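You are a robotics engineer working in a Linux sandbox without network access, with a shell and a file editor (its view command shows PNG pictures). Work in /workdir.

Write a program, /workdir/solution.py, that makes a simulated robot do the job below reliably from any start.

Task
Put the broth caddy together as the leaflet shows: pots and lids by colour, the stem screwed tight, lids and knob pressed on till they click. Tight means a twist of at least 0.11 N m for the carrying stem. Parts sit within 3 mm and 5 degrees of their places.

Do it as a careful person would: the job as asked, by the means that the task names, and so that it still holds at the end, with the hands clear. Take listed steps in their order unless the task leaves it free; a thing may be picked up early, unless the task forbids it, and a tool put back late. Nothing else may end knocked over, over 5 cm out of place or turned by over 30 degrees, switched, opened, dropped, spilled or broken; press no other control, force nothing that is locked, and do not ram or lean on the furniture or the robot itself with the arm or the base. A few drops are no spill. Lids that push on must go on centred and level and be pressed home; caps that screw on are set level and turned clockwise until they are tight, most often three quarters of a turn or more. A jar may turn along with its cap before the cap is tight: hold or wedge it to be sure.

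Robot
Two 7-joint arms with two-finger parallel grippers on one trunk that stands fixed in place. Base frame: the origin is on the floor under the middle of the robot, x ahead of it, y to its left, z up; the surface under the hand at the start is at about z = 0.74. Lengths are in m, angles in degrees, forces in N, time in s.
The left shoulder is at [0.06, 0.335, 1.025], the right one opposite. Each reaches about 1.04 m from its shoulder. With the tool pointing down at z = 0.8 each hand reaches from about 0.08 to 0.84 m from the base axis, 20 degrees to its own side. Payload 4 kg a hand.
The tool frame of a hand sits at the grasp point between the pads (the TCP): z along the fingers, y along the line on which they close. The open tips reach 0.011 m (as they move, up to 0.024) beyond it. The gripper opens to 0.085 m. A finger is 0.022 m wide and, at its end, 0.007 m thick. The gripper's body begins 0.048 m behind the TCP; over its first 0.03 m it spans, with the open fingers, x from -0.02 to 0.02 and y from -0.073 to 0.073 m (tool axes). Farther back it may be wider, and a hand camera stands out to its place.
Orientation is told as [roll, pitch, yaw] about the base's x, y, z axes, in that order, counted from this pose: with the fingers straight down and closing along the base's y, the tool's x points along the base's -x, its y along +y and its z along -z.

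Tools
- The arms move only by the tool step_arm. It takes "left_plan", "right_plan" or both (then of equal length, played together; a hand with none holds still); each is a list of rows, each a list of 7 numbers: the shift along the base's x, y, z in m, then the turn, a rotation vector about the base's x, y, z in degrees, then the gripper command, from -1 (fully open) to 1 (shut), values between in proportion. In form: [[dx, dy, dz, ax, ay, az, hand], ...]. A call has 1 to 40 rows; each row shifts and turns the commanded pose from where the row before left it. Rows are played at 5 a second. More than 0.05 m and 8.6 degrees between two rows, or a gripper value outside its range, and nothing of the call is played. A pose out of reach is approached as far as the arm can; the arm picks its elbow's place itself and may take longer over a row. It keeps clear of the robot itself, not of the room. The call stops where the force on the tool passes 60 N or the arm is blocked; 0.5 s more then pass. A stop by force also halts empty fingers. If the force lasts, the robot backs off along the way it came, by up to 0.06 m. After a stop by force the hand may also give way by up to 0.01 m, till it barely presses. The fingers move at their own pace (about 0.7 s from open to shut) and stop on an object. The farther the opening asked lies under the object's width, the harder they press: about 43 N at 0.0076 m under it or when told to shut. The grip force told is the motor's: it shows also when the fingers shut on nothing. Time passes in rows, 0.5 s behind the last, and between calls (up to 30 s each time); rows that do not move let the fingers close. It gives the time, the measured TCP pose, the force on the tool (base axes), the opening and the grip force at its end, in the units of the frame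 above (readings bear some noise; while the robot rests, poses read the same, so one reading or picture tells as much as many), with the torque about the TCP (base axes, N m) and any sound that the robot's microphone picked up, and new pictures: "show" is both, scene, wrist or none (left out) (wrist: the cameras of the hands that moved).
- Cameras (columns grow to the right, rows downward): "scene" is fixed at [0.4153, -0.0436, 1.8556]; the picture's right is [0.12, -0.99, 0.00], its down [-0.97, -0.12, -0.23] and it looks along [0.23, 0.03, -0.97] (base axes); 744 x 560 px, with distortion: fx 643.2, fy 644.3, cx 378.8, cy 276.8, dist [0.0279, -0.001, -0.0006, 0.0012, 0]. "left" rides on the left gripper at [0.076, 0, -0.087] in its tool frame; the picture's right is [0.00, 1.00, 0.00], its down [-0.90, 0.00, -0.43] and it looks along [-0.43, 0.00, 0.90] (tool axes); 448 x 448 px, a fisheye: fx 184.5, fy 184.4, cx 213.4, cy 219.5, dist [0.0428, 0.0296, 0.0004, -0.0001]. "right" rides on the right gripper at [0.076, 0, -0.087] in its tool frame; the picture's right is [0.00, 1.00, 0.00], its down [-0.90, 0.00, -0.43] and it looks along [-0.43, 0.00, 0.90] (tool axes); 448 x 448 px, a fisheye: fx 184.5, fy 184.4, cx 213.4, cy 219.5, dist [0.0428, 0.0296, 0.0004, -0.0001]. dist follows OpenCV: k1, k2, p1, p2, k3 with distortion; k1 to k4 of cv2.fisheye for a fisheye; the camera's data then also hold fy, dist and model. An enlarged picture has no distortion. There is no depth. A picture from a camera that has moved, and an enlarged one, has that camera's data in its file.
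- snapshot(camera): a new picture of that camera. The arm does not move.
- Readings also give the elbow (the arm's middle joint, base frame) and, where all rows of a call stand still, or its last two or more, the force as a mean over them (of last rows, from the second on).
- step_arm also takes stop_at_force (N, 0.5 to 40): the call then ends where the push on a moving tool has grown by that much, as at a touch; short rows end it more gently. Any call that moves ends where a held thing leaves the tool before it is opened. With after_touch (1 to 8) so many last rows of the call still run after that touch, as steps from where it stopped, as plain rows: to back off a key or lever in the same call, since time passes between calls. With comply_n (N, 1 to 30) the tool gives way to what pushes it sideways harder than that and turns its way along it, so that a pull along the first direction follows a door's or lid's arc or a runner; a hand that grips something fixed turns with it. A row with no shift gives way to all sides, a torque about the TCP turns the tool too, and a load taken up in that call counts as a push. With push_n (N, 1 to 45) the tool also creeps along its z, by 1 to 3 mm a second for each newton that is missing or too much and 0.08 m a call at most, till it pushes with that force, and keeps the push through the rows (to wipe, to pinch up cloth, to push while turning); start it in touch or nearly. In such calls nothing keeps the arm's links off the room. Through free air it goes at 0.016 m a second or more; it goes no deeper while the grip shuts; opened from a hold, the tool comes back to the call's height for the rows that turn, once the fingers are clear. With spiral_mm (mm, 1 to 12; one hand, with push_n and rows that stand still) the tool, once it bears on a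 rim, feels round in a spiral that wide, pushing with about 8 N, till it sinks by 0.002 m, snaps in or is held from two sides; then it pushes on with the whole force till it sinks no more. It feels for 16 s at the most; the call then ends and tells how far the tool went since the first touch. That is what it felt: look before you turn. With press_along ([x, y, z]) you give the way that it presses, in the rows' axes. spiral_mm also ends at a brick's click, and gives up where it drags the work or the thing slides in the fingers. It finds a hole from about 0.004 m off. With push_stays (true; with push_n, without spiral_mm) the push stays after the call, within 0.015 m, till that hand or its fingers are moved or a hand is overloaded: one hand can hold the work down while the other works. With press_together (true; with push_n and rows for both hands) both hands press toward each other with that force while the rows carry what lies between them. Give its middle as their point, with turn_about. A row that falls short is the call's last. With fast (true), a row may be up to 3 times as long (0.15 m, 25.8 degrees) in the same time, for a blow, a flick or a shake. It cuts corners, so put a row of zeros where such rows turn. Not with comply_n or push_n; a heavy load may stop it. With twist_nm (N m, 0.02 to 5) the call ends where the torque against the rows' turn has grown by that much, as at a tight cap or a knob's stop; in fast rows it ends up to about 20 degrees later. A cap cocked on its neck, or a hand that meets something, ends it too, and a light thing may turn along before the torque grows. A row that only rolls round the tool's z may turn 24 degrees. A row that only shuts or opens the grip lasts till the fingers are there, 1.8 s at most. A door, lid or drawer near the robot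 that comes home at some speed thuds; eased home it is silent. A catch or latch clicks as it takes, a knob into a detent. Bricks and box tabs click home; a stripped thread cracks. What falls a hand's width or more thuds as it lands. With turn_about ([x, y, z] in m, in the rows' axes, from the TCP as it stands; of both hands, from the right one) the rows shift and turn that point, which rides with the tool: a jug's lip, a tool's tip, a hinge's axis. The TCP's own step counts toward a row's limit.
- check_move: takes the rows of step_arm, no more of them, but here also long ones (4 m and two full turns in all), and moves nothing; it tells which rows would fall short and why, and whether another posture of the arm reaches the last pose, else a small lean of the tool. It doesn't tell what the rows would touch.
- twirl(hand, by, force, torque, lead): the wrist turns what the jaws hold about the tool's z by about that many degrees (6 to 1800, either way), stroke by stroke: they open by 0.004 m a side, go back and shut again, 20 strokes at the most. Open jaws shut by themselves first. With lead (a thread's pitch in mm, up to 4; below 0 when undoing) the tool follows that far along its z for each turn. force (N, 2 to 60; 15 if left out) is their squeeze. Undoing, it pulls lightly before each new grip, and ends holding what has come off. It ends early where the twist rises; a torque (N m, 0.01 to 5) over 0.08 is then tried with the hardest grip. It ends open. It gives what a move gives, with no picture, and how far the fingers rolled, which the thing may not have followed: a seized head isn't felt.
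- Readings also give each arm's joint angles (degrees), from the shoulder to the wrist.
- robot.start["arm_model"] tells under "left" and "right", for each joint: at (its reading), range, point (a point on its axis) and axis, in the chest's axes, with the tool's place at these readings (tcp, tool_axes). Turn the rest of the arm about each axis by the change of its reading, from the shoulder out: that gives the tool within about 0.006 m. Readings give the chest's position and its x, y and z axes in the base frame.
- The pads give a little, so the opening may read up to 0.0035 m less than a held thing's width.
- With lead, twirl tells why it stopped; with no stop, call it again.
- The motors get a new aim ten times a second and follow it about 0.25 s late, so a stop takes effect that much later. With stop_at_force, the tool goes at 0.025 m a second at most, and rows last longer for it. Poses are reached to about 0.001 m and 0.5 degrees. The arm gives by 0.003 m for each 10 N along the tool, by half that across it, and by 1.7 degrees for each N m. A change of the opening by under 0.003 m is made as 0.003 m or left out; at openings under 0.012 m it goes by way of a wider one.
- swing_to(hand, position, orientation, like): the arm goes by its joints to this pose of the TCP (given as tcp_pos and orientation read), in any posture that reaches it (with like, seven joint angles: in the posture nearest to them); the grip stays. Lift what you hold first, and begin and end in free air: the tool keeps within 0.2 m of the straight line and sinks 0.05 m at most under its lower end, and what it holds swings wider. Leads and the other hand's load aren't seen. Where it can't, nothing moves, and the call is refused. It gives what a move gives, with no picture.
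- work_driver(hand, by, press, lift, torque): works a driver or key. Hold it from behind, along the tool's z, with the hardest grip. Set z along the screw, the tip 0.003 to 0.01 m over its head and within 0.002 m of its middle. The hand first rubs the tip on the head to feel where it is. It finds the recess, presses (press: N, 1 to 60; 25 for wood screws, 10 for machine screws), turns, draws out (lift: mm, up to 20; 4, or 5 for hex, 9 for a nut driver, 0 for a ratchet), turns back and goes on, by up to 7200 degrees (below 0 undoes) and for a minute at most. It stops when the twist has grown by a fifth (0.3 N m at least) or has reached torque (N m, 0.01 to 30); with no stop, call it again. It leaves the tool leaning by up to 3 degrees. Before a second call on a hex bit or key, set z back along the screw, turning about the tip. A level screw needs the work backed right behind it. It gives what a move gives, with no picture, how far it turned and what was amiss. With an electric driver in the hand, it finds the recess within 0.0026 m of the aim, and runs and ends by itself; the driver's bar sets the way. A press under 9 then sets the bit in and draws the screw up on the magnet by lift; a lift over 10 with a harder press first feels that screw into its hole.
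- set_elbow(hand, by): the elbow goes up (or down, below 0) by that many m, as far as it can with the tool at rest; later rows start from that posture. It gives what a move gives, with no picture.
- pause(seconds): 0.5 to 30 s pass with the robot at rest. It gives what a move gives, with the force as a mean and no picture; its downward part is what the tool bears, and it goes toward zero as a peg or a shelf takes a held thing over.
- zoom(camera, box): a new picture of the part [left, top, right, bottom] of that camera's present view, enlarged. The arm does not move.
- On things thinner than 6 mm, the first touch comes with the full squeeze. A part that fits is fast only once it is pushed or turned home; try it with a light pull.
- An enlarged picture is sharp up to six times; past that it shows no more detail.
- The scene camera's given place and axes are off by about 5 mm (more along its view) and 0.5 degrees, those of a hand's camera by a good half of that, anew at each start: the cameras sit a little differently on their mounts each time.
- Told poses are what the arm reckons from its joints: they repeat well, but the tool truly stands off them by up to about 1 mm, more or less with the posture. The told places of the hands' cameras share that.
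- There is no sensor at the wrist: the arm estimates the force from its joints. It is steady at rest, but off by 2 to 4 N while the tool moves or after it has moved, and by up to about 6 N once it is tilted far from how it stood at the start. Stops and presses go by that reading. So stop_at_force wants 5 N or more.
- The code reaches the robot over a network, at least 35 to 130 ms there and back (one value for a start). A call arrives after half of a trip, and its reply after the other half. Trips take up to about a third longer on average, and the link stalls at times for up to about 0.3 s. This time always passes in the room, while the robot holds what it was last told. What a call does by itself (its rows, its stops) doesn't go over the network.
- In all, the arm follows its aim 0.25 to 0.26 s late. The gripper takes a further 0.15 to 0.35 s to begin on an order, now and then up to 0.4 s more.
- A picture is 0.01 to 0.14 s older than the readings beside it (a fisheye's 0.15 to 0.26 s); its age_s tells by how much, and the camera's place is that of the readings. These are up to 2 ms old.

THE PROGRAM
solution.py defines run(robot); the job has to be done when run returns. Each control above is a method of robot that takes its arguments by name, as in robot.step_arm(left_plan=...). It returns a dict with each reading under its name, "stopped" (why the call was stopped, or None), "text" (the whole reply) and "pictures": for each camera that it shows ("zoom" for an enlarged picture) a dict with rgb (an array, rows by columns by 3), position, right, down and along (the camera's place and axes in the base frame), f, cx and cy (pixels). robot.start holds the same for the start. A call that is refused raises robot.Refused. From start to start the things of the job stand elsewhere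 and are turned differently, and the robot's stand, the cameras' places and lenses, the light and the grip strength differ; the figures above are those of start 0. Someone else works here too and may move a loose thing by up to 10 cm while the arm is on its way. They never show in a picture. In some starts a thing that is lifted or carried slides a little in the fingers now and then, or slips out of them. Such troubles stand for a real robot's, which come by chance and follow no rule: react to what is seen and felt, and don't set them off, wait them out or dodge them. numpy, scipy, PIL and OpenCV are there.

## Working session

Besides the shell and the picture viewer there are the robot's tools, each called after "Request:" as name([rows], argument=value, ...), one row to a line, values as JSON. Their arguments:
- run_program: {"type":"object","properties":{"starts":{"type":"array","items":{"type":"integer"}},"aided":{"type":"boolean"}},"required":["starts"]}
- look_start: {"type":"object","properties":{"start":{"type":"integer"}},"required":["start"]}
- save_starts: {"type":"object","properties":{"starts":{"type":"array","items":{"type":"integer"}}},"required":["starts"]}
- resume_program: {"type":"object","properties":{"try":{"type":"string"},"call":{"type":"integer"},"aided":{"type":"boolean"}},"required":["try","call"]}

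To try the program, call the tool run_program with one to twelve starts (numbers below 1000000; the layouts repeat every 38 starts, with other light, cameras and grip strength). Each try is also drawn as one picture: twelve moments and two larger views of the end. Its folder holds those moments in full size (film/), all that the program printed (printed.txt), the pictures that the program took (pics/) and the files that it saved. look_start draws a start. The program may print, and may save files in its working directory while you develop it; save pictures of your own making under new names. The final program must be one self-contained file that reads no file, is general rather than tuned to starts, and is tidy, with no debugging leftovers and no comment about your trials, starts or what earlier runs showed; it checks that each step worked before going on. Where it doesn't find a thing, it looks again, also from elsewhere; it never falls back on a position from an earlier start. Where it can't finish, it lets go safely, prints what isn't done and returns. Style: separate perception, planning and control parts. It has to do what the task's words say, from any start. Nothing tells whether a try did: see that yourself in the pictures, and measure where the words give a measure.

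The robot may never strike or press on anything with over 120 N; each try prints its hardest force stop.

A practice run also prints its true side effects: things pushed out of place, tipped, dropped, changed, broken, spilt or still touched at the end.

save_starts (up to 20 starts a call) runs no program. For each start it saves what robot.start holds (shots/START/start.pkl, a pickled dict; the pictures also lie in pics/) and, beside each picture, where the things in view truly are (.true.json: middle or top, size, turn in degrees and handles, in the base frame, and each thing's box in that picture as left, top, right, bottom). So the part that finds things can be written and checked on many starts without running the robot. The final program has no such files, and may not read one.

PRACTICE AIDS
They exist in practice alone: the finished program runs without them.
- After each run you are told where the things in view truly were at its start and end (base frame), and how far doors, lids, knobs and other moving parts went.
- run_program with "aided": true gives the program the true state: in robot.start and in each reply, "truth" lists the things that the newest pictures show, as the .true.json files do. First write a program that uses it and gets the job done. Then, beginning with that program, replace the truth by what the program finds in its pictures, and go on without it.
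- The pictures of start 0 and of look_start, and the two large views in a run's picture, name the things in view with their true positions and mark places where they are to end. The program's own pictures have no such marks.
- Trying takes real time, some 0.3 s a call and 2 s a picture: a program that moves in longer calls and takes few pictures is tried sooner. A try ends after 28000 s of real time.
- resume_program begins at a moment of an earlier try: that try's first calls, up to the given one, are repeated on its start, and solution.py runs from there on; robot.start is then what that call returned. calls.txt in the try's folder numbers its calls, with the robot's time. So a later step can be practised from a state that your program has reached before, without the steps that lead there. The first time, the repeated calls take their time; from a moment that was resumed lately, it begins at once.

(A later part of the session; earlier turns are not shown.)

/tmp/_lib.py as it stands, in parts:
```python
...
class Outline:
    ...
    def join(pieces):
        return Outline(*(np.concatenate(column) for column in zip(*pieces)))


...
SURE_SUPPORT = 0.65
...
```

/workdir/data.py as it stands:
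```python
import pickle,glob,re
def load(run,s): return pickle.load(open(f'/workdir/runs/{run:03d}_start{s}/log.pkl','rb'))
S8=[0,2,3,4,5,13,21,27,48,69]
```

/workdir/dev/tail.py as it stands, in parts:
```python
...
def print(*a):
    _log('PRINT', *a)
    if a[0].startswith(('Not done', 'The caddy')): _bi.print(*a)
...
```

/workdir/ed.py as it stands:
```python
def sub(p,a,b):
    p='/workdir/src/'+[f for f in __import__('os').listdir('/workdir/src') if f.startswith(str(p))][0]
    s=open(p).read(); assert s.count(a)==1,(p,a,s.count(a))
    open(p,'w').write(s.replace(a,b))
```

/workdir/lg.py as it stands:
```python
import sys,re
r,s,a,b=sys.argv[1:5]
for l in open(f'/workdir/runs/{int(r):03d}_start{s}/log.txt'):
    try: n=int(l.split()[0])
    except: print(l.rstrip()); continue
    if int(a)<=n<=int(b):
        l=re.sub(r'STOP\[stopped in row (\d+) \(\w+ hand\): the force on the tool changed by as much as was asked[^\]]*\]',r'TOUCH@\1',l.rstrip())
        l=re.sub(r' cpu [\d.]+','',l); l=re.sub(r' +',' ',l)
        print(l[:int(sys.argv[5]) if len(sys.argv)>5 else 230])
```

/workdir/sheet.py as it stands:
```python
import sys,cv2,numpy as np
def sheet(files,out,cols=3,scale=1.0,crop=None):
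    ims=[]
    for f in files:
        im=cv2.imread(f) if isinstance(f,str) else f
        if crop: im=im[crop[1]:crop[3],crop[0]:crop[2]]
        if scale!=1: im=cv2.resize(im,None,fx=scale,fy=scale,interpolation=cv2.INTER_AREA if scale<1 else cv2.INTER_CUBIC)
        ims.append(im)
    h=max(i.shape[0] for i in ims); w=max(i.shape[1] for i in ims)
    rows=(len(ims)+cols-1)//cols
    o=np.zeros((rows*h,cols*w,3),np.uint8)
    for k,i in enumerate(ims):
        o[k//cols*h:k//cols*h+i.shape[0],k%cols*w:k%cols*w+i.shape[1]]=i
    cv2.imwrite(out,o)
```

```bash
cd /workdir && cat t_held.py && cat lib.py && python - <<'E'
import pickle
R=pickle.load(open('/tmp/heldR.pkl','rb'))
print(type(R),len(R)); print(R[0] if isinstance(R,list) else list(R.items())[0])
E
```

```text
from lib import *
import re
from t_plan import tname
def held_cases(name,runs='01[256]'):
    out=[]
    for d in sorted(glob.glob(f'/workdir/runs/{runs}_start*')):
        r,s=int(d.split('/')[-1][:3]),int(d.split('start')[1]); V=views(r,s)
        for n,e in V.items():
            if e['label']=='measure_load':
                ld=e['scene']['loads'][e['hand']]
                if name in ld[0]: out.append((r,s,n,e))
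    return out
if __name__=='__main__':
    for k in ('stem','knob','lid','pot'):
        c=held_cases(k); pickle.dump(c,open(f'/tmp/held_{k}.pkl','wb')); print(k,len(c))
import glob,pickle,time,sys
_src=''.join(open(f).read() for f in sorted(glob.glob('/workdir/src/*.py')))
open('/tmp/_lib.py','w').write(_src)
exec(compile(_src,'/tmp/_lib.py','exec'))
from data import *
from sheet import sheet
np.set_printoptions(precision=4,suppress=True,linewidth=170)
def tool_of(st,h): return Pose(st[h+'_tcp_pos'],Rotation.from_euler('xyz',st[h+'_orientation'],degrees=True).as_matrix()@TOOL_DOWN)
def mkview(e,mount=None,cast=None):
    st=e['state']
    return View(e['pic'],mount or Pose([0,0,0]),[(tool_of(st,h),hand_boxes(st[h+'_width'])) for h in('left','right')],np.ones(3) if cast is None else cast)
def draw(v,items,scale=1,others=(),gamma=0.8):
    im=(255*(v.rgb[...,::-1]/255)**gamma).astype('u1').copy()
    im=cv2.resize(im,None,fx=scale,fy=scale,interpolation=cv2.INTER_CUBIC)
    for shape,pose in items:
        e,_=v.outline(shape,pose,others)
        if not len(e): continue
        for p,w in zip((v.project(e.points)+.5)*scale-.5,e.weights):
            x,y=np.round(p).astype(int); im[y:y+2,x:x+2]=(255,255,0) if w==1 else (255,0,255)
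    return im

def views(run,s):
    V=pickle.load(open(f'/workdir/runs/{run:03d}_start{s}/log.pkl','rb'))['views']
    return {v['n']:v for v in V}
def vw(e):
    pic=dict(e['pic']); pic['rgb']=cv2.imdecode(np.frombuffer(e['png'],'u1'),1)
    return mkview(dict(pic=pic,state=e['state']),Pose(*e['mount']),e['cast'])
def scene_at(e):
    sc=Scene(); d=e['scene']
    if d['caddy']: sc.caddy=Pose(*d['caddy'])
    sc.ring_of=d['ring_of']; sc.back_wall=d['back_wall']
    for p in sc.parts:
        for k,v in d['parts'][p.name].items(): setattr(p,k,Pose(*v) if isinstance(v,tuple) and k=='pose' else v)
    return sc
def part_of(sc,name): return next(p for p in sc.parts if p.name==name)
def grid(ims,cols=4,size=380,labels=None,path='/tmp/a.png'):
    out=[]
    for i,im in enumerate(ims):
        k=size/max(im.shape[:2]); im=cv2.resize(im,None,fx=k,fy=k,interpolation=cv2.INTER_AREA if k<1 else cv2.INTER_CUBIC)
        t=np.zeros((size,size,3),'u1'); t[:im.shape[0],:im.shape[1]]=im[:size,:size]
        if labels: cv2.putText(t,str(labels[i]),(4,16),0,.5,(0,0,0),3); cv2.putText(t,str(labels[i]),(4,16),0,.5,(0,255,255),1)
        out.append(t)
    while len(out)%cols: out.append(np.zeros_like(out[0]))
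    cv2.imwrite(path,np.vstack([np.hstack(out[i:i+cols]) for i in range(0,len(out),cols)]))
<class 'dict'> 4
('stem', [(12, 10, 60, (array([-0.3, -0.8,  0.9]), -0.8), [(0.8784673314225422, 89.50378516375825, array([ 0.9, -0.6,  0.9]), -0.4)]), (12, 10, 77, (array([-1.4, -0.3, -0.4]), 0.1), [(0.8837554609563923, 108.57129294396107, array([-1.3, -0.5, -0.2]), 0.2)]), (12, 11, 59, (array([ 1.7, -0.1, -1.5]), -0.2), [(0.9133215173221507, 120.68988305806803, array([ 2. ,  0.6, -0.4]), -0.1)]), (12, 11, 73, (array([-0.1, -0.6,  0.3]), -0.9), [(0.6198716793000637, 32.07730395801729, array([-0.8,  0.8,  1. ]), -0.3), (0.3609029161002229, -31.69283710600321, array([12.8, -7.5, -0.5]), 26.1), (0.2377992882842459, -56.40512430421008, array([ 7.4, -4.9, -7.4]), 29.6), (0.2681184017315783, -57.51572414866432, array([  4.5,  -3.2, -11.6]), 26.8), (0.31937071417987223, -42.76267217130224, array([10.2, -5.9,  4.6]), 27.2), (0.23259878142129914, -59.75221356428524, array([ 6.8, -4.5, -5.6]), 27.6), (0.2479672542852007, -65.0963510558942, array([ 2.5, -1.9, -9.6]), 27.7), (0.32517383635644015, -41.569323336022855, array([10.2, -5.9,  4.9]), 26.9), (0.14264162369709305, -83.7972220133988, array([ 3.1, -2.5, -0.4]), 28.1), (0.18367866893860116, -86.51946153979935, array([-3.2,  1.2, -3.3]), 28.0), (0.3864601129714016, -21.228060099428312, array([ 6.9, -4.3, -1.9]), 14.7), (0.2969556374864936, -41.786636805658794, array([ 4. , -2.9, -8.2]), 13.8), (0.3498670934515586, -30.54125746572268, array([ -0.7,   0.3, -11. ]), 13.9), (0.4059215347690019, -19.34490772724532, array([ 5. , -3. ,  2.8]), 13.2), (0.38286238018678304, -24.49811418953996, array([ 2. , -1.3, -3.4]), 12.4), (0.3427383456298321, -32.71398124497891, array([ -1.2,   0.4, -11. ]), 13.0), (0.38704365352505987, -23.999488420694334,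 array([ 5.1, -3.1,  3. ]), 13.3), (0.1665452407854988, -82.29683096022181, array([-3.3,  1.5,  0.8]), 13.5), (0.22887140425736952, -66.13391730894833, array([-9.4,  5. , -2.9]), 12.3), (0.6050638457983651, 22.546982214774914, array([ 1.5, -0.6, -3. ]), 3.8), (0.6090569369258769, 30.602894275325305, array([-1.6,  1. , -0.4]), -0.2), (0.5123882953860662, 6.864352322621386, array([-4.6,  2.7, -8.9]), 0.1), (0.6310892651712868, 34.88430943118395, array([-0.9,  0.8,  0.9]), -0.3), (0.6290584290284086, 34.65330913676897, array([-1.7,  1. , -0.4]), -0.0), (0.37917050981577755, -21.424563936813044, array([-7.6,  3.5, -8.8]), 0.3), (0.6342836633039987, 35.029636014396225, array([-0.7,  0.7,  1.3]), -0.3), (0.3121330764518606, -38.308875273824036, array([-6.7,  3.3,  0.1]), 0.7), (0.24366179087870474, -53.26016693704803, array([-12.9,   6.5,  -4. ]), 0.4), (0.454589539526305, -6.085001703475129, array([-1.7,  0.2, -1.5]), 14.7), (0.48686080019964906, -1.2185932212031076, array([-7.2,  3.7, -3.3]), 14.9), (0.6202157960448276, 22.216948790454804, array([-11.3,   6.3,  -5.9]), 13.5), (0.46011708765398285, -5.56648035658295, array([-5.1,  2.4,  1.9]), 15.1), (0.5517470568425129, 8.813797668166693, array([-10.1,   5.5,  -2.4]), 14.3), (0.6506783857640224, 23.37973834606879, array([-11.8,   6.6,  -5.5]), 14.6), (0.5759427731856394, 12.44107777272119, array([-9.7,  5.4, -0.8]), 14.3), (0.3612783105445457, -21.554490527393263, array([-11.4,   5.8,   2.3]), 11.0), (0.2719693365146407, -32.682663001146025, array([-16.4,   8.9,  -2.2]), 15.4), (0.47161426999318223, -0.9602764448636023, array([-6.2,  2.9,  4. ]), 29.8), (0.4771993809213129, -1.5569506135866291, array([-9.4,  4.8, -1.5]), 28.3), (0.5109045525571762, 4.905054522198007, array([-14.5,   7.7,  -2.8]), 29.3), (0.44396607289966145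, -7.158584719541537, array([-9.7,  5.1,  8.3]), 29.1), (0.4678602831069112, -1.4265304655194555, array([-13.1,   7. ,   1.8]), 28.6), (0.584657545730882, 14.703361159907313, array([-17.5,   9.8,  -3.1]), 26.3), (0.4816269175107784, -0.8108919694532943, array([-9.5,  5.2, 13.4]), 26.3), (0.5014960017539637, 1.421473544779687, array([-16.5,   9.4,   3.3]), 27.4), (0.2802391206358612, -29.472051280327545, array([-21.8,  12.1,   4.7]), 28.5)]), (12, 11, 91, (array([0.2, 0.9, 0. ]), 0.4), [(0.7980344770024762, 69.07836571493678, array([1.1, 1.4, 0.1]), 0.7), (0.38645725921453394, -17.966976193075297, array([-5.2,  4.7,  1.6]), 29.5), (0.40305412011256897, -13.197043172399077, array([-6. ,  5.1, -6.6]), 29.5), (0.3754732829148402, -16.660064513435767, array([ -4.8,   4.4, -14.1]), 27.2), (0.3522090820286898, -24.1138023707355, array([-0.7,  1.5, -1. ]), 27.3), (0.3391362769427524, -24.0963271928433, array([ 0.3,  1.2, -6.2]), 27.3), (0.3031559774836563, -27.662956705743525, array([ -3.,   3., -15.]), 27.6), (0.35562958882806944, -23.254776085217337, array([ 3.7, -1.4,  1.8]), 27.4), (0.358025787586493, -22.178523731469564, array([ 5.2, -2.3, -2.3]), 26.9), (0.36213055392966803, -17.15950223503617, array([  4. ,  -1.5, -11. ]), 28.0), (0.4864471445619215, 0.7651758453119442, array([-4.2,  4.2,  1.5]), 10.1), (0.42142263815125675, -11.877544477155823, array([-1.8,  1.6, -3. ]), 11.7), (0.44516820583737493, -8.550445722129751, array([ -2. ,   2.4, -12. ]), 10.6), (0.479340442505801, -1.1874597414737806, array([ 2.3, -0.7,  3.6]), 12.3), (0.45486198327272065, -6.578138920303282, array([ 1. ,  0.4, -7.6]), 12.7), (0.4677338328644932, -3.375230518053378, array([  3.1,  -0.8, -12.8]), 11.3), (0.611091355456108, 27.318974232918954, array([ 5.5, -2. , -3.1]), 9.3), (0.5022566691999174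, 2.792833502658681, array([ 5.2, -1.8, -7.8]), 11.4), (0.4587803765126855, -5.642809393554494, array([  3.6,  -1. , -14. ]), 12.6), (0.7954131581622728, 68.50579451703115, array([ 1. ,  1.5, -0. ]), 0.7), (0.8028958549538626, 69.74409955849208, array([ 0.9,  1.6, -0.2]), 0.8), (0.5442267397445286, 12.398267912443792, array([ -3.5,   3.6, -13.1]), 0.7), (0.7961632503189143, 68.6884981547784, array([1.1, 1.4, 0.1]), 0.7), (0.6321435370321252, 29.27242897395483, array([ 0.8,  0.8, -5.2]), 3.1), (0.5659804248282115, 16.006310868565635, array([ -0.4,   1.5, -13.1]), 5.8), (0.6388683566176768, 32.885372488176266, array([ 2.7, -0.5,  0.1]), 3.4), (0.422330047935147, -14.192369686972476, array([ 6.5, -3. , -4.3]), 3.4), (0.38569339883419396, -21.896847886192432, array([  6.7,  -3.2, -13.2]), 1.3), (0.5561137580127871, 13.016956016655577, array([-4.6,  4.3,  2.8]), 12.5), (0.5286992352782892, 9.72152641892805, array([-6.5,  5.9, -8.3]), 8.7), (0.40168916210382616, -16.089942208277805, array([ -3. ,   3.7, -15.5]), 14.2), (0.3906010255867189, -22.057932182299588, array([ 2.4, -0.2, -1.3]), 14.3), (0.3837375834963789, -21.61709885440562, array([ 2.3, -0.2, -3.4]), 12.9), (0.4139924964712039, -16.164936794819702, array([ -1. ,   2.5, -13.9]), 13.6), (0.40528971839288247, -17.483014446800972, array([ 4.9, -2. , -0.6]), 11.0), (0.2680408217024111, -38.767377175666674, array([ 5.4, -2.5, -6.6]), 12.4), (0.2858766797559575, -39.78182471799386, array([  6.3,  -2.9, -14.1]), 14.0), (0.2309771575212521, -50.889015508053596, array([-2.2,  2.5,  2.1]), 27.9), (0.39292778313105875, -23.101040587212204, array([-4.7,  4.7, -8.4]), 26.8), (0.3862209619035259, -23.562641638685633, array([ -5.4,   5.1, -14.3]), 25.2), (0.19239286076221412, -55.77554355026892, array([ 3.4, -1.4, -0.3]), 27.8), (0.2546108253095483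, -43.67527926739877, array([ 3.5, -1.3, -5.4]), 30.6), (0.2969593473966646, -43.52051491894175, array([  3.4,  -0.9, -12.4]), 28.6), (0.2805775184090657, -52.818686061430626, array([ 5.1, -2.8,  0. ]), 28.5), (0.3290162322829586, -38.361328525571494, array([ 7.4, -4.2, -6.5]), 29.0), (0.2280681855336565, -50.99862745372401, array([  8.3,  -4.5, -12.9]), 27.7)]), (12, 12, 48, (array([-0.2,  0.3, -0.7]), -0.1), [(0.9052816215738851, 126.35299058196831, array([0.2, 0.7, 0.1]), -0.3)]), (12, 12, 62, (array([0.3, 0.4, 0.8]), 0.1), [(0.8572234803705032, 85.38668856699607, array([0.4, 1.4, 0.6]), 0.3)]), (12, 12, 78, (array([ 0.6,  1. , -0.5]), 0.2), [(0.8274640154613463, 77.27393580139551, array([ 0.1,  1.8, -0.4]), 0.3)]), (12, 14, 48, (array([-0.2, -0.9,  1.2]), 0.2), [(0.8923451554831503, 93.48174222659298, array([ 1.2, -0.1,  1.1]), 0.5)]), (12, 14, 65, (array([0.4, 0.8, 2. ]), 0.2), [(0.6535454622528646, 38.628871016814344, array([0. , 1.6, 2.3]), 0.9), (0.4003947916930389, -16.200317754244544, array([-5.8, -4.9,  3.8]), 28.3), (0.4059885608414731, -14.69936859015209, array([-4.3, -3.4, -5. ]), 27.1), (0.42593791266111575, -10.083985707892204, array([ -5.4,  -4.2, -11.2]), 29.1), (0.3574901004846722, -23.083105600592006, array([0.3, 0.7, 2. ]), 28.5), (0.44165552237905364, -7.7408566817596025, array([-0.1,  0.4, -6. ]), 26.7), (0.38443947469910017, -15.477147323876292, array([ -0.8,  -0.1, -10.5]), 28.5), (0.4500045159113568, -6.13524756434353, array([4.6, 4.5, 1.7]), 28.9), (0.3912278243700513, -14.828349004012772, array([ 2.6,  2.9, -3. ]), 29.0), (0.2810544928779588, -28.453060505331305, array([  3.2,   3.5, -10.2]), 29.0), (0.4606317492280044, -5.388649768186056, array([-1.8, -0.7,  4.1]), 11.2), (0.3895419043025661, -22.991383587121568, array([-1.5, -0.6, -2.1]), 11.5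), (0.43964916186711156, -11.286740069634106, array([-0.7,  0.1, -8.2]), 14.0), (0.4669586470805558, -4.611238183343545, array([2.3, 3. , 4.7]), 11.1), (0.6003102107059545, 25.253093121132544, array([ 2.4,  3.4, -5.5]), 9.7), (0.5286270104589187, 8.63985452009203, array([  1.8,   2.7, -10.6]), 11.7), (0.6004160869719809, 27.600469512593158, array([ 3.9,  4.4, -1. ]), 9.4), (0.6175267832710643, 28.33126067272559, array([ 3.9,  4.4, -6.9]), 12.9), (0.5123200935318307, 5.040197709007749, array([  2. ,   2.8, -11.9]), 12.8), (0.517941165140046, 8.204854428367675, array([0.1, 1.3, 3.1]), 1.5), (0.58010628252019, 22.7062224487768, array([-1.9, -0.5, -1. ]), 2.0), (0.5746327115450606, 20.860855501304428, array([ -3.9,  -2.5, -10.8]), 1.7), (0.6550708746033659, 39.66267286189266, array([0.3, 1.8, 2.7]), 1.2), (0.5926141421893788, 25.401142407898966, array([ 1.2,  2.5, -0.4]), 4.6), (0.5150779761690664, 5.7203951975127225, array([ 4.7,  4.8, -7. ]), 3.2), (0.6152960239543787, 33.53162078285571, array([4.2, 4.6, 5.9]), 5.6), (0.4673269409334183, -5.91083114587326, array([ 5.6,  5.4, -5. ]), 0.9), (0.4851226539250057, -0.9581916804619368, array([  5.3,   5.2, -13.5]), 1.6), (0.5450735566433182, 12.33493690723978, array([-6. , -3.9,  2.8]), 13.0), (0.409628415760429, -21.957892794477345, array([-1.3, -0.4, -3.5]), 11.4), (0.36325627022421125, -33.19370205877259, array([-0.9,  0. , -8.2]), 14.7), (0.34319284504424585, -41.751263024662144, array([2.9, 2.9, 2. ]), 13.0), (0.42154186047783576, -15.114126402646775, array([4.5, 4.5, 1.6]), 8.9), (0.399349792600524, -22.882637619467026, array([ -0.3,   0.6, -10.5]), 12.4), (0.4572860902056092, -5.3928213547780075, array([5.1, 5.1, 2.6]), 8.1), (0.39488169872381546, -25.077893880257342, array([ 6.2,  5.7, -2.1]), 8.0), (0.3234340646235628,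 -39.946132072859804, array([  7.6,   7. , -12.2]), 11.5), (0.30925143297449553, -44.46030422350836, array([-1.3, -1.2,  5.6]), 28.2), (0.3650880262777228, -36.10711820947371, array([-4.1, -3. , -5.9]), 25.9), (0.37445913988403323, -31.92885720275477, array([-3.3, -2.3, -9.8]), 26.8), (0.30330092280842846, -57.635300283957896, array([2.9, 2.8, 4.4]), 27.5), (0.31648059703664727, -51.79703365552107, array([ 3.3,  3.5, -3.3]), 27.2), (0.3462881877968703, -39.42273102233372, array([  0.6,   1.3, -13.2]), 28.4), (0.2709478379163619, -63.806178803985425, array([8. , 7.7, 5. ]), 25.4), (0.30624797921484515, -48.732256839133385, array([ 6.9,  6.3, -4.1]), 26.7), (0.3183273444720651, -47.83308613790754, array([  8.3,   7.7, -11.4]), 29.2)]), (12, 15, 45, (array([ 0.1, -0.5,  0.3]), 0.0), [(0.8971505518233116, 119.68175082159505, array([0.7, 1.2, 0.3]), -0.4)]), (12, 15, 59, (array([-0.1, -0.2,  1. ]), 0.5), [(0.8684278073530709, 74.76076923426976, array([-0.9,  1.2,  1.4]), 0.4)]), (12, 15, 75, (array([1.4, 0.4, 0.7]), 0.1), [(0.5795203846002936, 22.592169252709326, array([1.1, 0.9, 1.6]), 0.2), (0.43597096092676507, -9.112488270714863, array([-4.6, -2.8,  1. ]), 27.3), (0.4660930117003081, -3.7507606457539495, array([-5.2, -3.2, -4.1]), 29.5), (0.36310912774530857, -17.126399400706124< truncated 80271 characters >), (0.390500817366884, -29.997873592907972, array([-1.6, -2. ,  2.1]), 28.1), (0.31520335084347334, -46.70919828399307, array([-2.9, -2.5, -4.9]), 25.3), (0.35774005492322464, -35.32972368344115, array([ -3.3,  -2.9, -11.7]), 25.8), (0.3876958913286407, -30.51551923391942, array([-0.2, -0.8, -0.5]), 26.3), (0.30655405138879666, -55.28531937615946, array([ 3.1,  2.1, -3.5]), 27.9), (0.3415613936565021, -37.20883490304928, array([  3.8,   2.5, -12.3]), 27.3), (0.27315466772700525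, -68.22999709760239, array([8.5, 6.4, 4.1]), 27.2), (0.30168632025388603, -48.64801280637145, array([ 8.6,  6.8, -5.4]), 30.1), (0.27456254115310214, -52.05470939259959, array([ 8.3,  6.7, -7.7]), 27.4)]), (16, 60, 45, (array([-0.4, -0.6, -2.3]), 0.0), [(0.8870523335294253, 109.72619544588242, array([ 0.3, -0.3, -0.2]), 0.1)]), (16, 60, 59, (array([ 0.2, -0.6,  3.1]), -0.8), [(0.6710439187378539, 36.25435824025101, array([0.9, 0.1, 3.3]), -0.6), (0.22858270547876638, -63.87024724647269, array([ 11.3, -13.3,  -1. ]), 26.9), (0.21667527134566586, -69.16491583675398, array([ 7.3, -8.8, -6.4]), 29.0), (0.23706395576269584, -61.93857963867859, array([  5.6,  -6.4, -11.1]), 25.7), (0.256814058923426, -60.205106622261276, array([ 8.5, -9.6,  5.2]), 26.8), (0.20744994702019384, -73.32278491045045, array([ 6.5, -8. , -3. ]), 26.6), (0.15507472158216795, -85.52314613085566, array([ 2.7, -3.4, -6.8]), 27.6), (0.17248047332311484, -85.82546333887477, array([ 4.7, -6.1,  4.5]), 27.3), (0.14567216777549208, -93.14574796892062, array([ 0.8, -0.8,  3.8]), 27.8), (0.1384315280841901, -92.24184910380227, array([-0.5,  0.1, -2.2]), 27.8), (0.2522315583899771, -51.98046276582261, array([ 6.3, -7.5, -0.3]), 13.9), (0.19643448023180513, -64.16449992605212, array([ 3. , -3.7, -8.5]), 14.5), (0.22403570408521067, -56.97554430023408, array([  1.5,  -1.8, -12.4]), 13.5), (0.3220329897075124, -35.16017526123374, array([ 5.1, -5.6,  4.6]), 12.2), (0.19763723847113507, -65.93449687019246, array([ 2. , -2.9, -4.5]), 13.3), (0.16919920119120427, -73.23486602406649, array([-1.7,  1.3, -6.5]), 14.6), (0.1303386832820796, -87.84428894961627, array([-0.4, -0.1,  5.2]), 14.2), (0.18179216999860895, -73.39173430745412, array([-0.9,  1.1,  2.3]), 14.3), (0.2667729620061242, -51.22541818254154, array([-6. ,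  7.1, -3.1]), 12.3), (0.5269097782785132, 6.369457919465489, array([ 1. , -1.4, -4.8]), 1.1), (0.5376940230111501, 10.819388424853997, array([ 0.5,  0.3, -0.3]), -0.5), (0.465698693312617, -2.38203248039423, array([ -3.2,   4. , -12.7]), 2.1), (0.6697084106139857, 35.903294262919474, array([0.9, 0.1, 3.5]), -0.6), (0.820975296128333, 48.29925544674052, array([-1.8,  3.2, -2.3]), 3.5), (0.3360968841664278, -27.41835737203943, array([-4.6,  5.1, -5.7]), -0.6), (0.2860450201051925, -36.87128234439803, array([-3.2,  3.5,  5.2]), 0.6), (0.2774905493321199, -39.88563929033477, array([-4.3,  4.5,  4.5]), -0.8), (0.20071354025323315, -55.3625995962029, array([-6.5,  7.1, -1.6]), 1.1), (0.36232937746546057, -17.897760426603668, array([-1.8,  1.9,  1.5]), 13.0), (0.43003132474010036, -6.807756087755763, array([-3.2,  3.4, -3.3]), 13.3), (0.4179400461235171, -10.200257666117178, array([-6.7,  7.6, -6.8]), 13.8), (0.35903032475419455, -19.771628155814533, array([-3. ,  3.4,  5.9]), 13.6), (0.4337665073493121, -8.39853223400414, array([-5.1,  6.4,  2.3]), 12.7), (0.25194600767508485, -31.045289670115444, array([-9.1, 10.4, -7.1]), 13.5), (0.5190521038912624, 3.663939084806401, array([-5.4,  6.7,  4.8]), 14.2), (0.18979629673936563, -44.66933326953134, array([-9.6, 10.8,  4.6]), 13.2), (0.17461170072967924, -43.131963401493664, array([-12.7,  14.7,  -1.8]), 13.0), (0.2931036725634053, -40.75095613719992, array([-1.9,  1.6,  3.8]), 24.6), (0.3299795316889911, -29.638254119537287, array([-7.3,  8.1, -0.8]), 25.0), (0.306905710362507, -33.9091788247996, array([-10.1,  11.7,  -6.8]), 29.3), (0.31129866953180857, -34.40142459269827, array([-7.6,  8.9,  6.1]), 27.3), (0.2329408820395891, -50.3953983246836, array([-9.9, 11.3,  2.7]), 27.6), (0.2507460395220616, -44.85544121828522, array([-11.8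,  13.7,  -2.1]), 28.0), (0.22276790555709292, -56.27670209226078, array([-9.6, 11.3, 12.9]), 28.3), (0.34199655548672614, -28.971607321340308, array([-10.1,  12.3,   8.5]), 28.1), (0.16090439838799184, -58.76594985082905, array([-15. ,  17.3,   2.9]), 26.1)]), (16, 60, 76, (array([0.9, 0.6, 3.7]), 0.4), [(0.682189538401468, 43.33103357534178, array([2.1, 0.9, 2. ]), 1.4), (0.445448479269262, -6.250652076429361, array([-5.8, -4.2,  6.1]), 28.1), (0.37003707371067857, -19.051321468333235, array([-4.7, -3.3, -2.6]), 27.4), (0.33217491219372725, -24.352553418445748, array([-4.4, -3.2, -8.8]), 26.9), (0.4244735424799811, -12.371138335032057, array([1.6, 1. , 5.7]), 26.5), (0.42920842376974677, -10.650752790046191, array([ 1.3,  0.8, -1.8]), 26.7), (0.4656534370553508, -3.5756213825075456, array([ 0.3,  0.1, -8. ]), 29.4), (0.35825583219273544, -23.43651021914495, array([4.5, 3.2, 1.7]), 25.7), (0.4353330253225386, -8.101061552890641, array([ 1.7,  1. , -4.8]), 29.2), (0.39456202263125173, -14.398904882175579, array([ 1.9,  1.1, -9.1]), 27.5), (0.5063732785139008, 4.9147582330837025, array([-3.1, -2.3,  1.5]), 10.6), (0.5076221875529956, 5.178482454645994, array([-3.1, -2.1, -1.1]), 9.4), (0.4238935155495556, -12.278703023963011, array([ -3. ,  -1.9, -11.6]), 10.5), (0.4555022607881839, -5.964722034628679, array([2.9, 1.8, 4.4]), 9.7), (0.41599513577566055, -13.138576175919212, array([ 1.9,  1. , -2.2]), 10.3), (0.5919077901161588, 19.930343519695654, array([ 4.1,  2.4, -9.7]), 8.8), (0.4923183677409156, 1.9461832297304937, array([7.8, 5.1, 6.3]), 10.5), (0.5555723583703915, 14.665529936643196, array([ 8.7,  5.7, -0.7]), 11.3), (0.526044756722093, 7.884963691172068, array([ 7.7,  5.1, -6.8]), 13.1), (0.5630649076406609, 15.460081617564654, array([-0.2, -0.4,  3.3]), 6.3), (0.9044575788795581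, 91.43981143001515, array([ 1.6,  0.6, -0.8]), 0.8), (0.9072609639899029, 92.06844636696098, array([ 1.5,  0.5, -0.9]), 0.8), (0.9013873883001277, 90.2450692925996, array([ 1.6,  0.6, -0.7]), 0.7), (0.9058964188279436, 91.75628245317148, array([ 1.6,  0.6, -0.8]), 0.8), (0.6800363275163871, 39.91959388256745, array([ 1.1,  0.3, -6.9]), 2.1), (0.9024392522612756, 90.30164987044972, array([ 1.7,  0.7, -0.6]), 0.7), (0.7112080441639671, 48.06828413524035, array([ 2.4,  1.1, -4.4]), 2.7), (0.43322254458146725, -9.519117053372753, array([  3.4,   2.2, -13.9]), 1.3), (0.5052069752270529, 2.450154366880028, array([-2.6, -1.9,  4.6]), 12.1), (0.5425261848520853, 12.24722789886222, array([-2.7, -2.1,  0. ]), 9.1), (0.4274730793990416, -10.967685205546246, array([-3.5, -2.6, -7.9]), 11.9), (0.545816804351169, 12.314010837089896, array([-2. , -1.3,  2.4]), 9.1), (0.4319501152164657, -9.312752824970197, array([-0. , -0.1, -4.8]), 13.6), (0.49022098074966525, 1.5835633040355006, array([ -0.4,  -0.4, -10.9]), 10.6), (0.40012139216383646, -15.640664451427305, array([ 0.8,  0.5, -3.8]), 12.7), (0.4794450479572776, -1.2831040790894406, array([ 3.2,  2.2, -2.6]), 8.2), (0.31638114884892804, -36.17615609111458, array([  6.2,   4.8, -11.5]), 16.1), (0.25188755310346983, -58.06364169259689, array([-3.8, -2.5,  1. ]), 27.7), (0.3001991687556018, -44.126797771360515, array([-2.9, -1.8, -5. ]), 27.4), (0.34984304016887763, -33.77070694466133, array([-3.9, -2.7, -9.3]), 25.8), (0.18949090230644536, -66.72042055001738, array([-0.8, -0.4,  2.3]), 26.3), (0.30876736166906243, -43.954159661903475, array([ 2.6,  2.2, -3.7]), 29.8), (0.36864803875641783, -27.901803807889685, array([ 2.3,  1.9, -8.1]), 28.3), (0.12652006214421513, -71.51374210045131, array([5.6, 3.8, 0. ]), 28.1), (0.3535690395761738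, -30.595219524407987, array([ 2.7,  2.2, -7.6]), 27.6), (0.18803754930783015, -59.439130653881854, array([  8.6,   5.8, -10.3]), 27.1)]), (16, 73, 46, (array([-0. , -0.6, -0.9]), -0.1), [(0.9046550828904381, 130.68113620077958, array([-0. ,  0.9, -0.7]), 0.2)]), (16, 73, 60, (array([ 0.8, -1.9,  1.4]), -0.8), [(0.7977718791269188, 58.8898626636948, array([-1.2,  0.3,  1.4]), -0.6), (0.3032062653467888, -43.40287674506008, array([  9.6, -12.6,  -1.7]), 26.1), (0.3188648601800442, -41.85331525383266, array([ 5.1, -7.6, -4.6]), 26.2), (0.3260851942626881, -39.78079875095249, array([ 4.4, -6.6, -7.7]), 25.8), (0.3442654922520172, -37.32735396293277, array([ 6.4, -8.8,  1.5]), 25.0), (0.3486174075545876, -35.25629727427698, array([ 5.4, -7.9, -2.7]), 25.6), (0.32226951218087513, -40.705865364904916, array([ 4.7, -7.1, -6.1]), 25.9), (0.35292213373351705, -35.14558327777813, array([ 6.9, -9.3,  4.1]), 24.8), (0.14235836631597112, -87.8580632446669, array([ 3.3, -5.1,  1.8]), 27.4), (0.15300200810452347, -88.62521457529431, array([-1.4,  1.3, -3.3]), 27.6), (0.3352304397847237, -32.203620517774915, array([ 6.2, -8.3, -5.5]), 16.0), (0.3117719699521813, -36.109325033150704, array([ 4.5, -6.4, -5.3]), 14.1), (0.3159317288114922, -38.365372588592315, array([ 1.6, -3. , -7.2]), 13.0), (0.43243095973576234, -10.449780483605544, array([ 3.2, -4.9,  4. ]), 10.6), (0.4060273110282282, -18.93866523132146, array([ 2.5, -4.3, -1.4]), 12.6), (0.3896926772299825, -20.803012647282515, array([ 1.6, -3.2, -4.4]), 11.8), (0.4295730357822851, -11.047160818215907, array([ 3.1, -4.7,  4.3]), 10.1), (0.14294372622449295, -80.29202428888058, array([-1. ,  0.5,  1. ]), 13.9), (0.28039878449683014, -45.85698218349786, array([-6. ,  6.3, -4.6]), 9.0), (0.2259743166253195, -38.77170276831963, array([ 3.8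, -5.4,  0.3]), -0.6), (0.8635726669829781, 72.7019909681769, array([-1.4,  0.5, -0. ]), -0.6), (0.8790652036673043, 76.14446752620162, array([-1.6,  0.5, -0.7]), -0.4), (0.8383797013290166, 67.0670561247241, array([-1.3,  0.3,  0.9]), -0.6), (0.8818534138888874, 75.96288392823743, array([-1.5,  0.5, -0.3]), -0.5), (0.7463314199041868, 41.423254262831776, array([-4. ,  3.2, -4.6]), 3.0), (0.8075860637745428, 61.00020516285521, array([-1.3,  0.3,  1.4]), -0.6), (0.2958340176386149, -36.215387342985494, array([-4.5,  4.5,  3. ]), 0.5), (0.24097014243452733, -47.475648996565894, array([-6.8,  7. , -2.9]), 1.1), (0.3124914025468237, -29.412738114900307, array([-2. ,  1.5,  2.4]), 16.3), (0.36110623621586896, -17.35806254745134, array([-4.5,  4.5, -4.8]), 13.7), (0.775176531332963, 37.59847603422819, array([-6.1,  6. , -3.2]), 9.5), (0.3850825254204555, -16.321033784973284, array([-2.6,  2.4,  5.6]), 13.6), (0.6203747741584286, 17.94848227483885, array([-6.7,  6.8,  1.2]), 13.4), (0.7525812725963721, 34.55384538578981, array([-6.5,  6.3, -3. ]), 10.5), (0.6326518753700526, 19.618263398636664, array([-7. ,  7.2,  1.7]), 14.5), (0.6195077251586227, 18.823246014787514, array([-7.3,  7.5,  1.7]), 15.2), (0.22298363491514217, -36.706007067332806, array([-13.1,  14.5,  -3.1]), 14.4), (0.17474972010224865, -63.12949680460693, array([-1.8,  1.2,  1.5]), 27.2), (0.2450417255039757, -46.24885675905929, array([-5.1,  5.2, -3.7]), 22.6), (0.22743561279303906, -48.755968455041724, array([-9.6, 10.6, -5.8]), 28.2), (0.2549252839870709, -49.24117499943389, array([-6.3,  6.9,  9.1]), 26.3), (0.24751482386153228, -48.357446129448476, array([-8.6,  9.1,  3.7]), 26.4), (0.3000373648477615, -35.76703365959154, array([-11.2,  12. ,   0.5]), 26.4), (0.266121438978638, -48.02907568874309, array([-8.1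,  8.7, 11.2]), 26.5), (0.341481799432691, -26.590484868412766, array([-10.8,  12.1,   8.3]), 26.6), (0.390400456547373, -18.419837689373672, array([-11.9,  12.7,   2.9]), 26.9)]), (16, 73, 77, (array([1.7, 0.4, 1.5]), 0.3), [(0.6781827982354075, 43.67324475282135, array([0.7, 0.8, 1.9]), 1.1), (0.3666419711510287, -23.964775109722623, array([-4.7, -3.1,  2. ]), 26.1), (0.3637388560134151, -22.27906319284041, array([-4.7, -3. , -5.5]), 27.1), (0.28544193432885073, -33.59288925712069, array([ -5. ,  -3.1, -12.5]), 26.0), (0.3818427786373244, -19.386643090659902, array([2.3, 0.9, 1.8]), 28.0), (0.37673171441854775, -19.102212653454444, array([ 1.2,  0.5, -3.5]), 28.3), (0.29232208617865535, -28.88489694572683, array([ -1.4,  -1. , -11.2]), 29.8), (0.34665622464769213, -25.57392019884402, array([ 6.6,  3. , -0. ]), 25.3), (0.3054798585029743, -31.069544811482253, array([ 4.5,  2. , -5.5]), 26.4), (0.2479927189492043, -31.96611433250238, array([  3.4,   1.4, -11.6]), 29.6), (0.49185343522645614, 2.149272662227233, array([-0.4, -0.1,  4.1]), 11.9), (0.4274722682677624, -12.858203552741784, array([-1.8, -0.9, -3.4]), 11.7), (0.39808215066961494, -19.773873254207274, array([ -2.3,  -1.2, -10.9]), 11.2), (0.4150502232632967, -17.893986808747968, array([4.3, 2. , 5.3]), 12.0), (0.5961900853833881, 23.31566604628412, array([ 3.9,  2. , -5.7]), 10.1), (0.5046082276821071, 3.287594472163754, array([  3.3,   1.5, -10.7]), 12.4), (0.5300987033351275, 10.368195079127844, array([8.9, 5.1, 3.3]), 12.4), (0.545198289526148, 11.835145241765254, array([ 6. ,  3.1, -6.9]), 13.9), (0.47386658668526543, -3.637478763857324, array([  4.4,   2.3, -11.2]), 14.3), (0.6634244373221125, 39.68643883147144, array([0.6, 0.6, 1.9]), 1.0), (0.6096581974807372, 28.619517897965345, array([-1.4, -0.6, -1.6]),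 1.4), (0.5263582651320925, 9.209939757326467, array([ -4.5,  -2.6, -11.8]), 1.4), (0.7393550301288492, 57.09997110895875, array([2.3, 1.8, 3.2]), 2.5), (0.6447450284498394, 33.879558013013956, array([ 1.6,  1.3, -1.6]), 4.4), (0.4345556305656728, -14.21237086019702, array([ 5.9,  2.6, -7.9]), 3.4), (0.6347767406829028, 37.80332463668152, array([4.9, 2.4, 3.6]), 6.1), (0.46336375731394336, -6.864941151387953, array([ 6.2,  2.7, -7.1]), 3.1), (0.3882818681965833, -24.660417139445855, array([  6.7,   2.9, -13.3]), 1.6), (0.5286893041938783, 9.720526143145321, array([-3.7, -2.4,  3.9]), 9.5), (0.433359108417093, -15.22954659765523, array([-1.7, -1.1, -4.5]), 12.2), (0.39921495040753946, -23.110922123008926, array([ -0.8,  -0.6, -11.6]), 12.8), (0.35396089462930774, -30.800831317436987, array([ 2.1,  1.1, -0.1]), 13.5), (0.3685637747692409, -27.875420854808958, array([ 1.5,  0.7, -3.6]), 13.1), (0.3723824627980173, -30.427802687236266, array([  1. ,   0.3, -12.2]), 15.3), (0.3650195661090729, -35.11490540628088, array([9.3, 4.4, 3.5]), 10.2), (0.2697323450238244, -51.93455532399971, array([ 6.8,  2.8, -4.4]), 10.5), (0.3213264156792575, -42.50590180698253, array([ 11.4,   5.6, -11.3]), 12.3), (0.25641802814714654, -57.22030237421989, array([ 1.5, -0.2,  2.8]), 27.3), (0.31805577801570384, -46.72450477450529, array([-2.3, -1.4, -4.9]), 29.3), (0.324770816279701, -43.74644285125063, array([ -1.9,  -1.3, -10.6]), 25.0), (0.2711126774435688, -70.51011318595552, array([8. , 3.7, 4.1]), 27.9), (0.31003261541928556, -54.96009962231, array([ 5.7,  2.4, -2.9]), 29.7), (0.35974597382867024, -36.996356333337935, array([ 3.9,  1.7, -9.7]), 28.6), (0.2423925822294265, -78.15130607446866, array([8.8, 4.2, 2.9]), 25.3), (0.28322261667390614, -58.09947058629826, array([ 6.5,  2.8, -7.3]), 29.5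), (0.23759574575300807, -71.03714196593424, array([ 10.6,   4.9, -13.3]), 30.6)])])
```

```bash
cd /workdir && cat > /tmp/r.py <<'E'
import pickle,numpy as np
R=pickle.load(open('/tmp/heldR.pkl','rb'))
def pick(F,floor,low):
    best=F[0]
    for f in F[1:]:
        if f[0]>best[0]+.03 and f[1]>best[1] and (f[0]>floor or F[0][0]<low): best=f
    return best
for floor,low in ((0,0),(.7,0),(.75,0),(.78,0),(.8,0),(.84,0),(.78,.45),(2,0)):
    out=[]
    for k,C in R.items():
        bad=fail=0; L=[]
        for r,s,n,exp,F in C:
            b=pick(F,floor,low)
            if b[0]<=.5: fail+=1; L.append(f'F{r}:{s}:{n}')
            elif np.hypot(*b[2][:2])>3 or abs(b[3])>4 or abs(b[2][2])>4: bad+=1; L.append(f'{r}:{s}:{n}')
        out.append(f'{k} {len(C)} bad {bad} fail {fail}'+(' '+','.join(L) if floor==.78 and low==0 else ''))
    print(floor,low,' | '.join(out))
E
python /tmp/r.py
```

```text
0 0 stem 100 bad 6 fail 0 | knob 35 bad 1 fail 0 | lid 160 bad 0 fail 0 | pot 173 bad 4 fail 0
0.7 0 stem 100 bad 3 fail 1 | knob 35 bad 1 fail 0 | lid 160 bad 0 fail 0 | pot 173 bad 4 fail 0
0.75 0 stem 100 bad 3 fail 1 | knob 35 bad 0 fail 0 | lid 160 bad 0 fail 0 | pot 173 bad 4 fail 0
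0.78 0 stem 100 bad 3 fail 1 F15:4:169,15:5:56,16:29:103,16:60:59 | knob 35 bad 0 fail 0  | lid 160 bad 0 fail 0  | pot 173 bad 4 fail 0 12:6:115,15:30:159,15:30:189,15:30:210
0.8 0 stem 100 bad 3 fail 1 | knob 35 bad 0 fail 0 | lid 160 bad 0 fail 0 | pot 173 bad 4 fail 0
0.84 0 stem 100 bad 3 fail 1 | knob 35 bad 1 fail 0 | lid 160 bad 0 fail 0 | pot 173 bad 4 fail 0
0.78 0.45 stem 100 bad 4 fail 0 | knob 35 bad 0 fail 0 | lid 160 bad 0 fail 0 | pot 173 bad 4 fail 0
2 0 stem 100 bad 4 fail 1 | knob 35 bad 1 fail 1 | lid 160 bad 0 fail 0 | pot 173 bad 4 fail 0
```

```bash
cd /workdir && python - <<'E'
from ed import sub
sub(35,"SURE_SUPPORT = 0.65\n","FAIR_SUPPORT, CLEAR_SUPPORT = 0.65, 0.8\n")
sub(35,"best.support > SURE_SUPPORT and","best.support > FAIR_SUPPORT and")
sub(40,"fit.support < SURE_SUPPORT or","fit.support < FAIR_SUPPORT or")
sub(40,"(fit.support > 0.8 or alike","(fit.support > CLEAR_SUPPORT or alike")
sub(35,'''    """The fit of a part between the fingers, where it may have slid or swung."""''','''    """The fit of a part between the fingers; only a clear picture says that it slid or swung."""''')
sub(35,"    if best.support < 0.8:\n","    if best.support < CLEAR_SUPPORT:\n")
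sub(35,"""            if fit.support > best.support + 0.03 and fit.evidence > best.evidence:
""","""            clear = fit.support > max(best.support + 0.03, CLEAR_SUPPORT)
            if clear and fit.evidence > best.evidence:
""")
E
python lg.py 16 39 100 135 220 | head -60; ls runs/016_start39; ls runs/016_start39/film | head -20
```

```text
 100 316.3 < is_home True stem [ 0.5633 -0.0731 0.8125] tilt 0.3@43 ERR [ 1.3 -1.1 1.5] truetilt 0 yaw -126.0 seat [ 0.5644 -0.0699 0.8105] sup 0.85 vis 1.00
 100 316.3 ==== advance white pot
 100 316.3 > approach ['white pot']
 100 316.3 < transfer white pot left held [0.0025 0. 0.024 ] slant 7 pick [0.4624 0.1687 0.8011] lean 7 yaw 100 place [ 0.5154 -0.0251 0.7971] lean 7 yaw 105 goal None cost 0.7
 101 319.7 .step_ R 13r -> [ 0.46 -0.44 0.9699] [-0.2, 0.1, -89.8] F[-0.9, 2.6, 0.7] w0.0479
 102 322.5 .step_ L 11r -> [0.464 0.1602 0.8703] [0.0, -7.4, 99.9] F[-1.3, -0.4, -0.1] w0.0655
 103 322.5 < track_part white pot [0.4613 0.1702 0.7769] tilt 0.2@-130 ERR [ 0.3 -0.8 -0.1] truetilt 0 yaw 22.0 sup 0.95 vis 1.00
 103 322.5 < transfer white pot left held [0.0025 0. 0.024 ] slant 7 pick [0.4613 0.1695 0.801 ] lean 8 yaw 98 place [ 0.5154 -0.0251 0.7971] lean 7 yaw 105 goal None cost 0.6
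 103 322.5 > pick_up []
 104 324.7 .step_ L 2r -> [0.4623 0.1622 0.8558] [-0.2, -7.9, 98.0] F[-0.9, -0.4, 0.6] w0.0655
 105 327.7 .step_ L 7r {'stop_at_force': 9} -> [0.4607 0.1694 0.8008] [0.0, -7.4, 97.5] F[-1.5, -1.1, 1.0] w0.0655
 106 329.6 .step_ L 1r -> [0.4608 0.1692 0.8013] [-0.2, -7.4, 97.5] F[-0.4, -0.3, -0.5] w0.0497
 107 330.6 .step_ L 2r -> [0.4618 0.1699 0.8409] [-0.1, -7.8, 97.8] F[-0.7, 0.2, -1.2] w0.0497
 107 330.6 > put_in []
 108 332.8 .step_ L 12r -> [0.506 0.0089 0.9322] [0.2, -7.8, 103.9] F[-1.9, -0.6, -0.9] w0.0029 STOP[stopped in row 8 (left hand): the held thing left the tool; the commanded pose is now the measured one] heard: thud
 108 332.8 ! put_in it slipped out of the fingers
 108 332.8 PRINT white pot: it slipped out of the fingers
 108 332.8 ==== advance white pot
 108 332.8 > find_again ['white pot']
 109 334.4 .step_ L 5r -> [0.4949 0.0493 0.9601] [0.1, 0.2, 90.0] F[-1.3, 0.1, -0.6] w0.0
 109 334.4 > find_parts ['white pot']
 111 334.4 < track_part white pot None TRUE [0.18, 0.014, 0.754] sup 0.53 vis 1.00
 112 334.4 < track_part white pot None TRUE [0.18, 0.014, 0.754] sup 0.16 vis 1.00
 113 334.4 < track_part white pot None TRUE [0.18, 0.014, 0.754] sup 0.48 vis 0.81
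 113 334.4 < find_parts missing ['white pot']
 114 358.3 .step_ L 6r -> [0.4397 0.12 0.9601] [0.1, 0.0, 90.0] F[-1.1, -0.3, 0.8] w0.0
 114 358.3 > find_parts ['white pot']
 116 358.3 < track_part white pot None TRUE [0.18, 0.014, 0.754] sup 0.46 vis 0.96
 117 358.3 < track_part white pot None TRUE [0.18, 0.014, 0.754] sup 0.54 vis 0.72
 118 358.3 < track_part white pot None TRUE [0.18, 0.014, 0.754] sup 0.61 vis 1.00
 118 358.3 < find_parts missing ['white pot']
 119 380.6 .step_ L 8r -> [0.62 0.0999 0.9597] [-0.3, 0.0, 89.9] F[-0.8, 1.5, -0.3] w0.0
 119 380.6 > find_parts ['white pot']
 121 380.6 < track_part white pot None TRUE [0.18, 0.014, 0.754] sup 0.47 vis 1.00
 122 380.6 < track_part white pot None TRUE [0.18, 0.014, 0.754] sup 0.50 vis 1.00
 123 380.6 < track_part white pot None TRUE [0.18, 0.014, 0.754] sup 0.41 vis 0.94
 123 380.6 < find_parts missing ['white pot']
 124 404.4 .step_ L 13r -> [0.4602 0.4398 0.9701] [0.0, 0.0, 89.9] F[0.0, -0.9, -1.1] w0.0
 125 407.4 .step_ R 12r -> [ 0.4401 -0.1199 0.9597] [-0.2, 0.0, -89.8] F[-0.7, 1.5, 1.5] w0.0479
 125 407.4 > find_parts ['white pot']
 127 407.4 < track_part white pot None TRUE [0.18, 0.013, 0.754] sup 0.42 vis 0.70
 128 407.4 < track_part white pot None TRUE [0.18, 0.013, 0.754] sup 0.55 vis 0.86
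 129 407.4 < track_part white pot None TRUE [0.18, 0.013, 0.754] sup 0.40 vis 1.00
 129 407.4 < find_parts missing ['white pot']
 130 432.0 .step_ R 8r -> [ 0.6204 -0.1 0.9603] [0.1, 0.0, -90.3] F[-0.3, 2.3, 0.8] w0.0479
 130 432.0 > find_parts ['white pot']
 132 432.0 < track_part white pot None TRUE [0.18, 0.013, 0.754] sup 0.60 vis 1.00
 133 432.0 < track_part white pot None TRUE [0.18, 0.013, 0.754] sup 0.46 vis 0.93
 134 432.0 < track_part white pot None TRUE [0.18, 0.013, 0.754] sup 0.26 vis 0.82
 134 432.0 < find_parts missing ['white pot']
 135 459.8 .step_ R 13r -> [ 0.4597 -0.4394 0.9697] [0.3, -0.2, -89.7] F[-0.3, 3.1, 0.3] w0.0479
calls.txt
film
film.png
log.pkl
log.txt
pics
printed.txt
solution.py
00_0s.png
01_40s.png
02_67s.png
03_111s.png
04_143s.png
05_320s.png
06_420s.png
07_589s.png
08_745s.png
09_1048s.png
10_1243s.png
11_1422s.png
```

View /workdir/runs/016_start39/film.png

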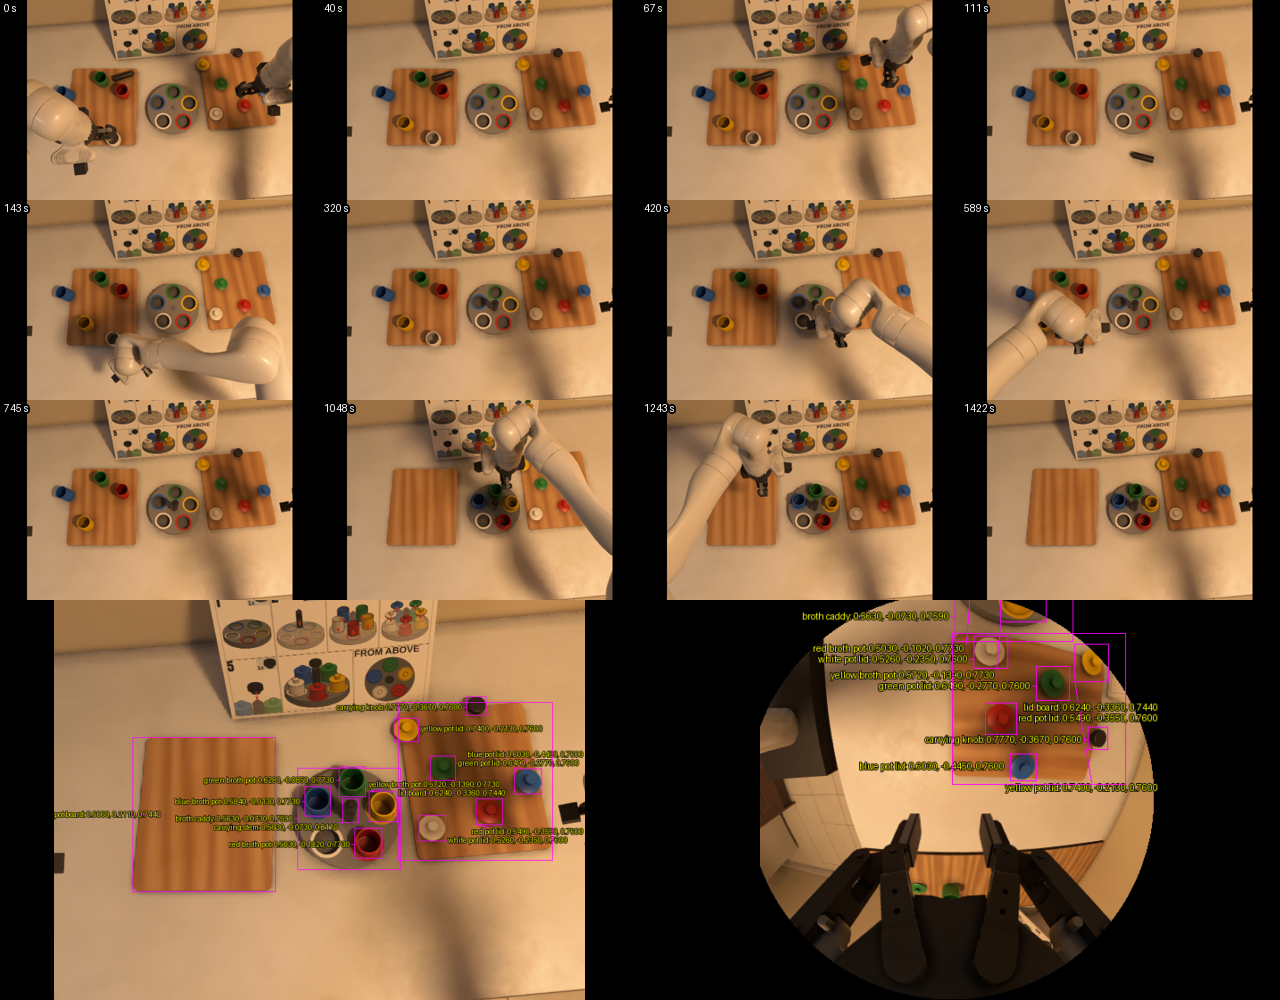

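```bash
cd /workdir && cat show.py && python show.py 16:39:115,126
```

```text
"""show.py run:start:n,n,... ..."""
from lib import *
ims=[];lab=[]
for a in sys.argv[1:]:
    r,s,ns=a.split(':'); V=views(int(r),int(s))
    for n in ns.split(','):
        e=V[int(n)]; ims.append(draw(vw(e),[])); lab.append(f"{s}:{n} {e['label']}")
grid(ims,min(4,len(ims)),380 if len(ims)>3 else 448,lab)
```

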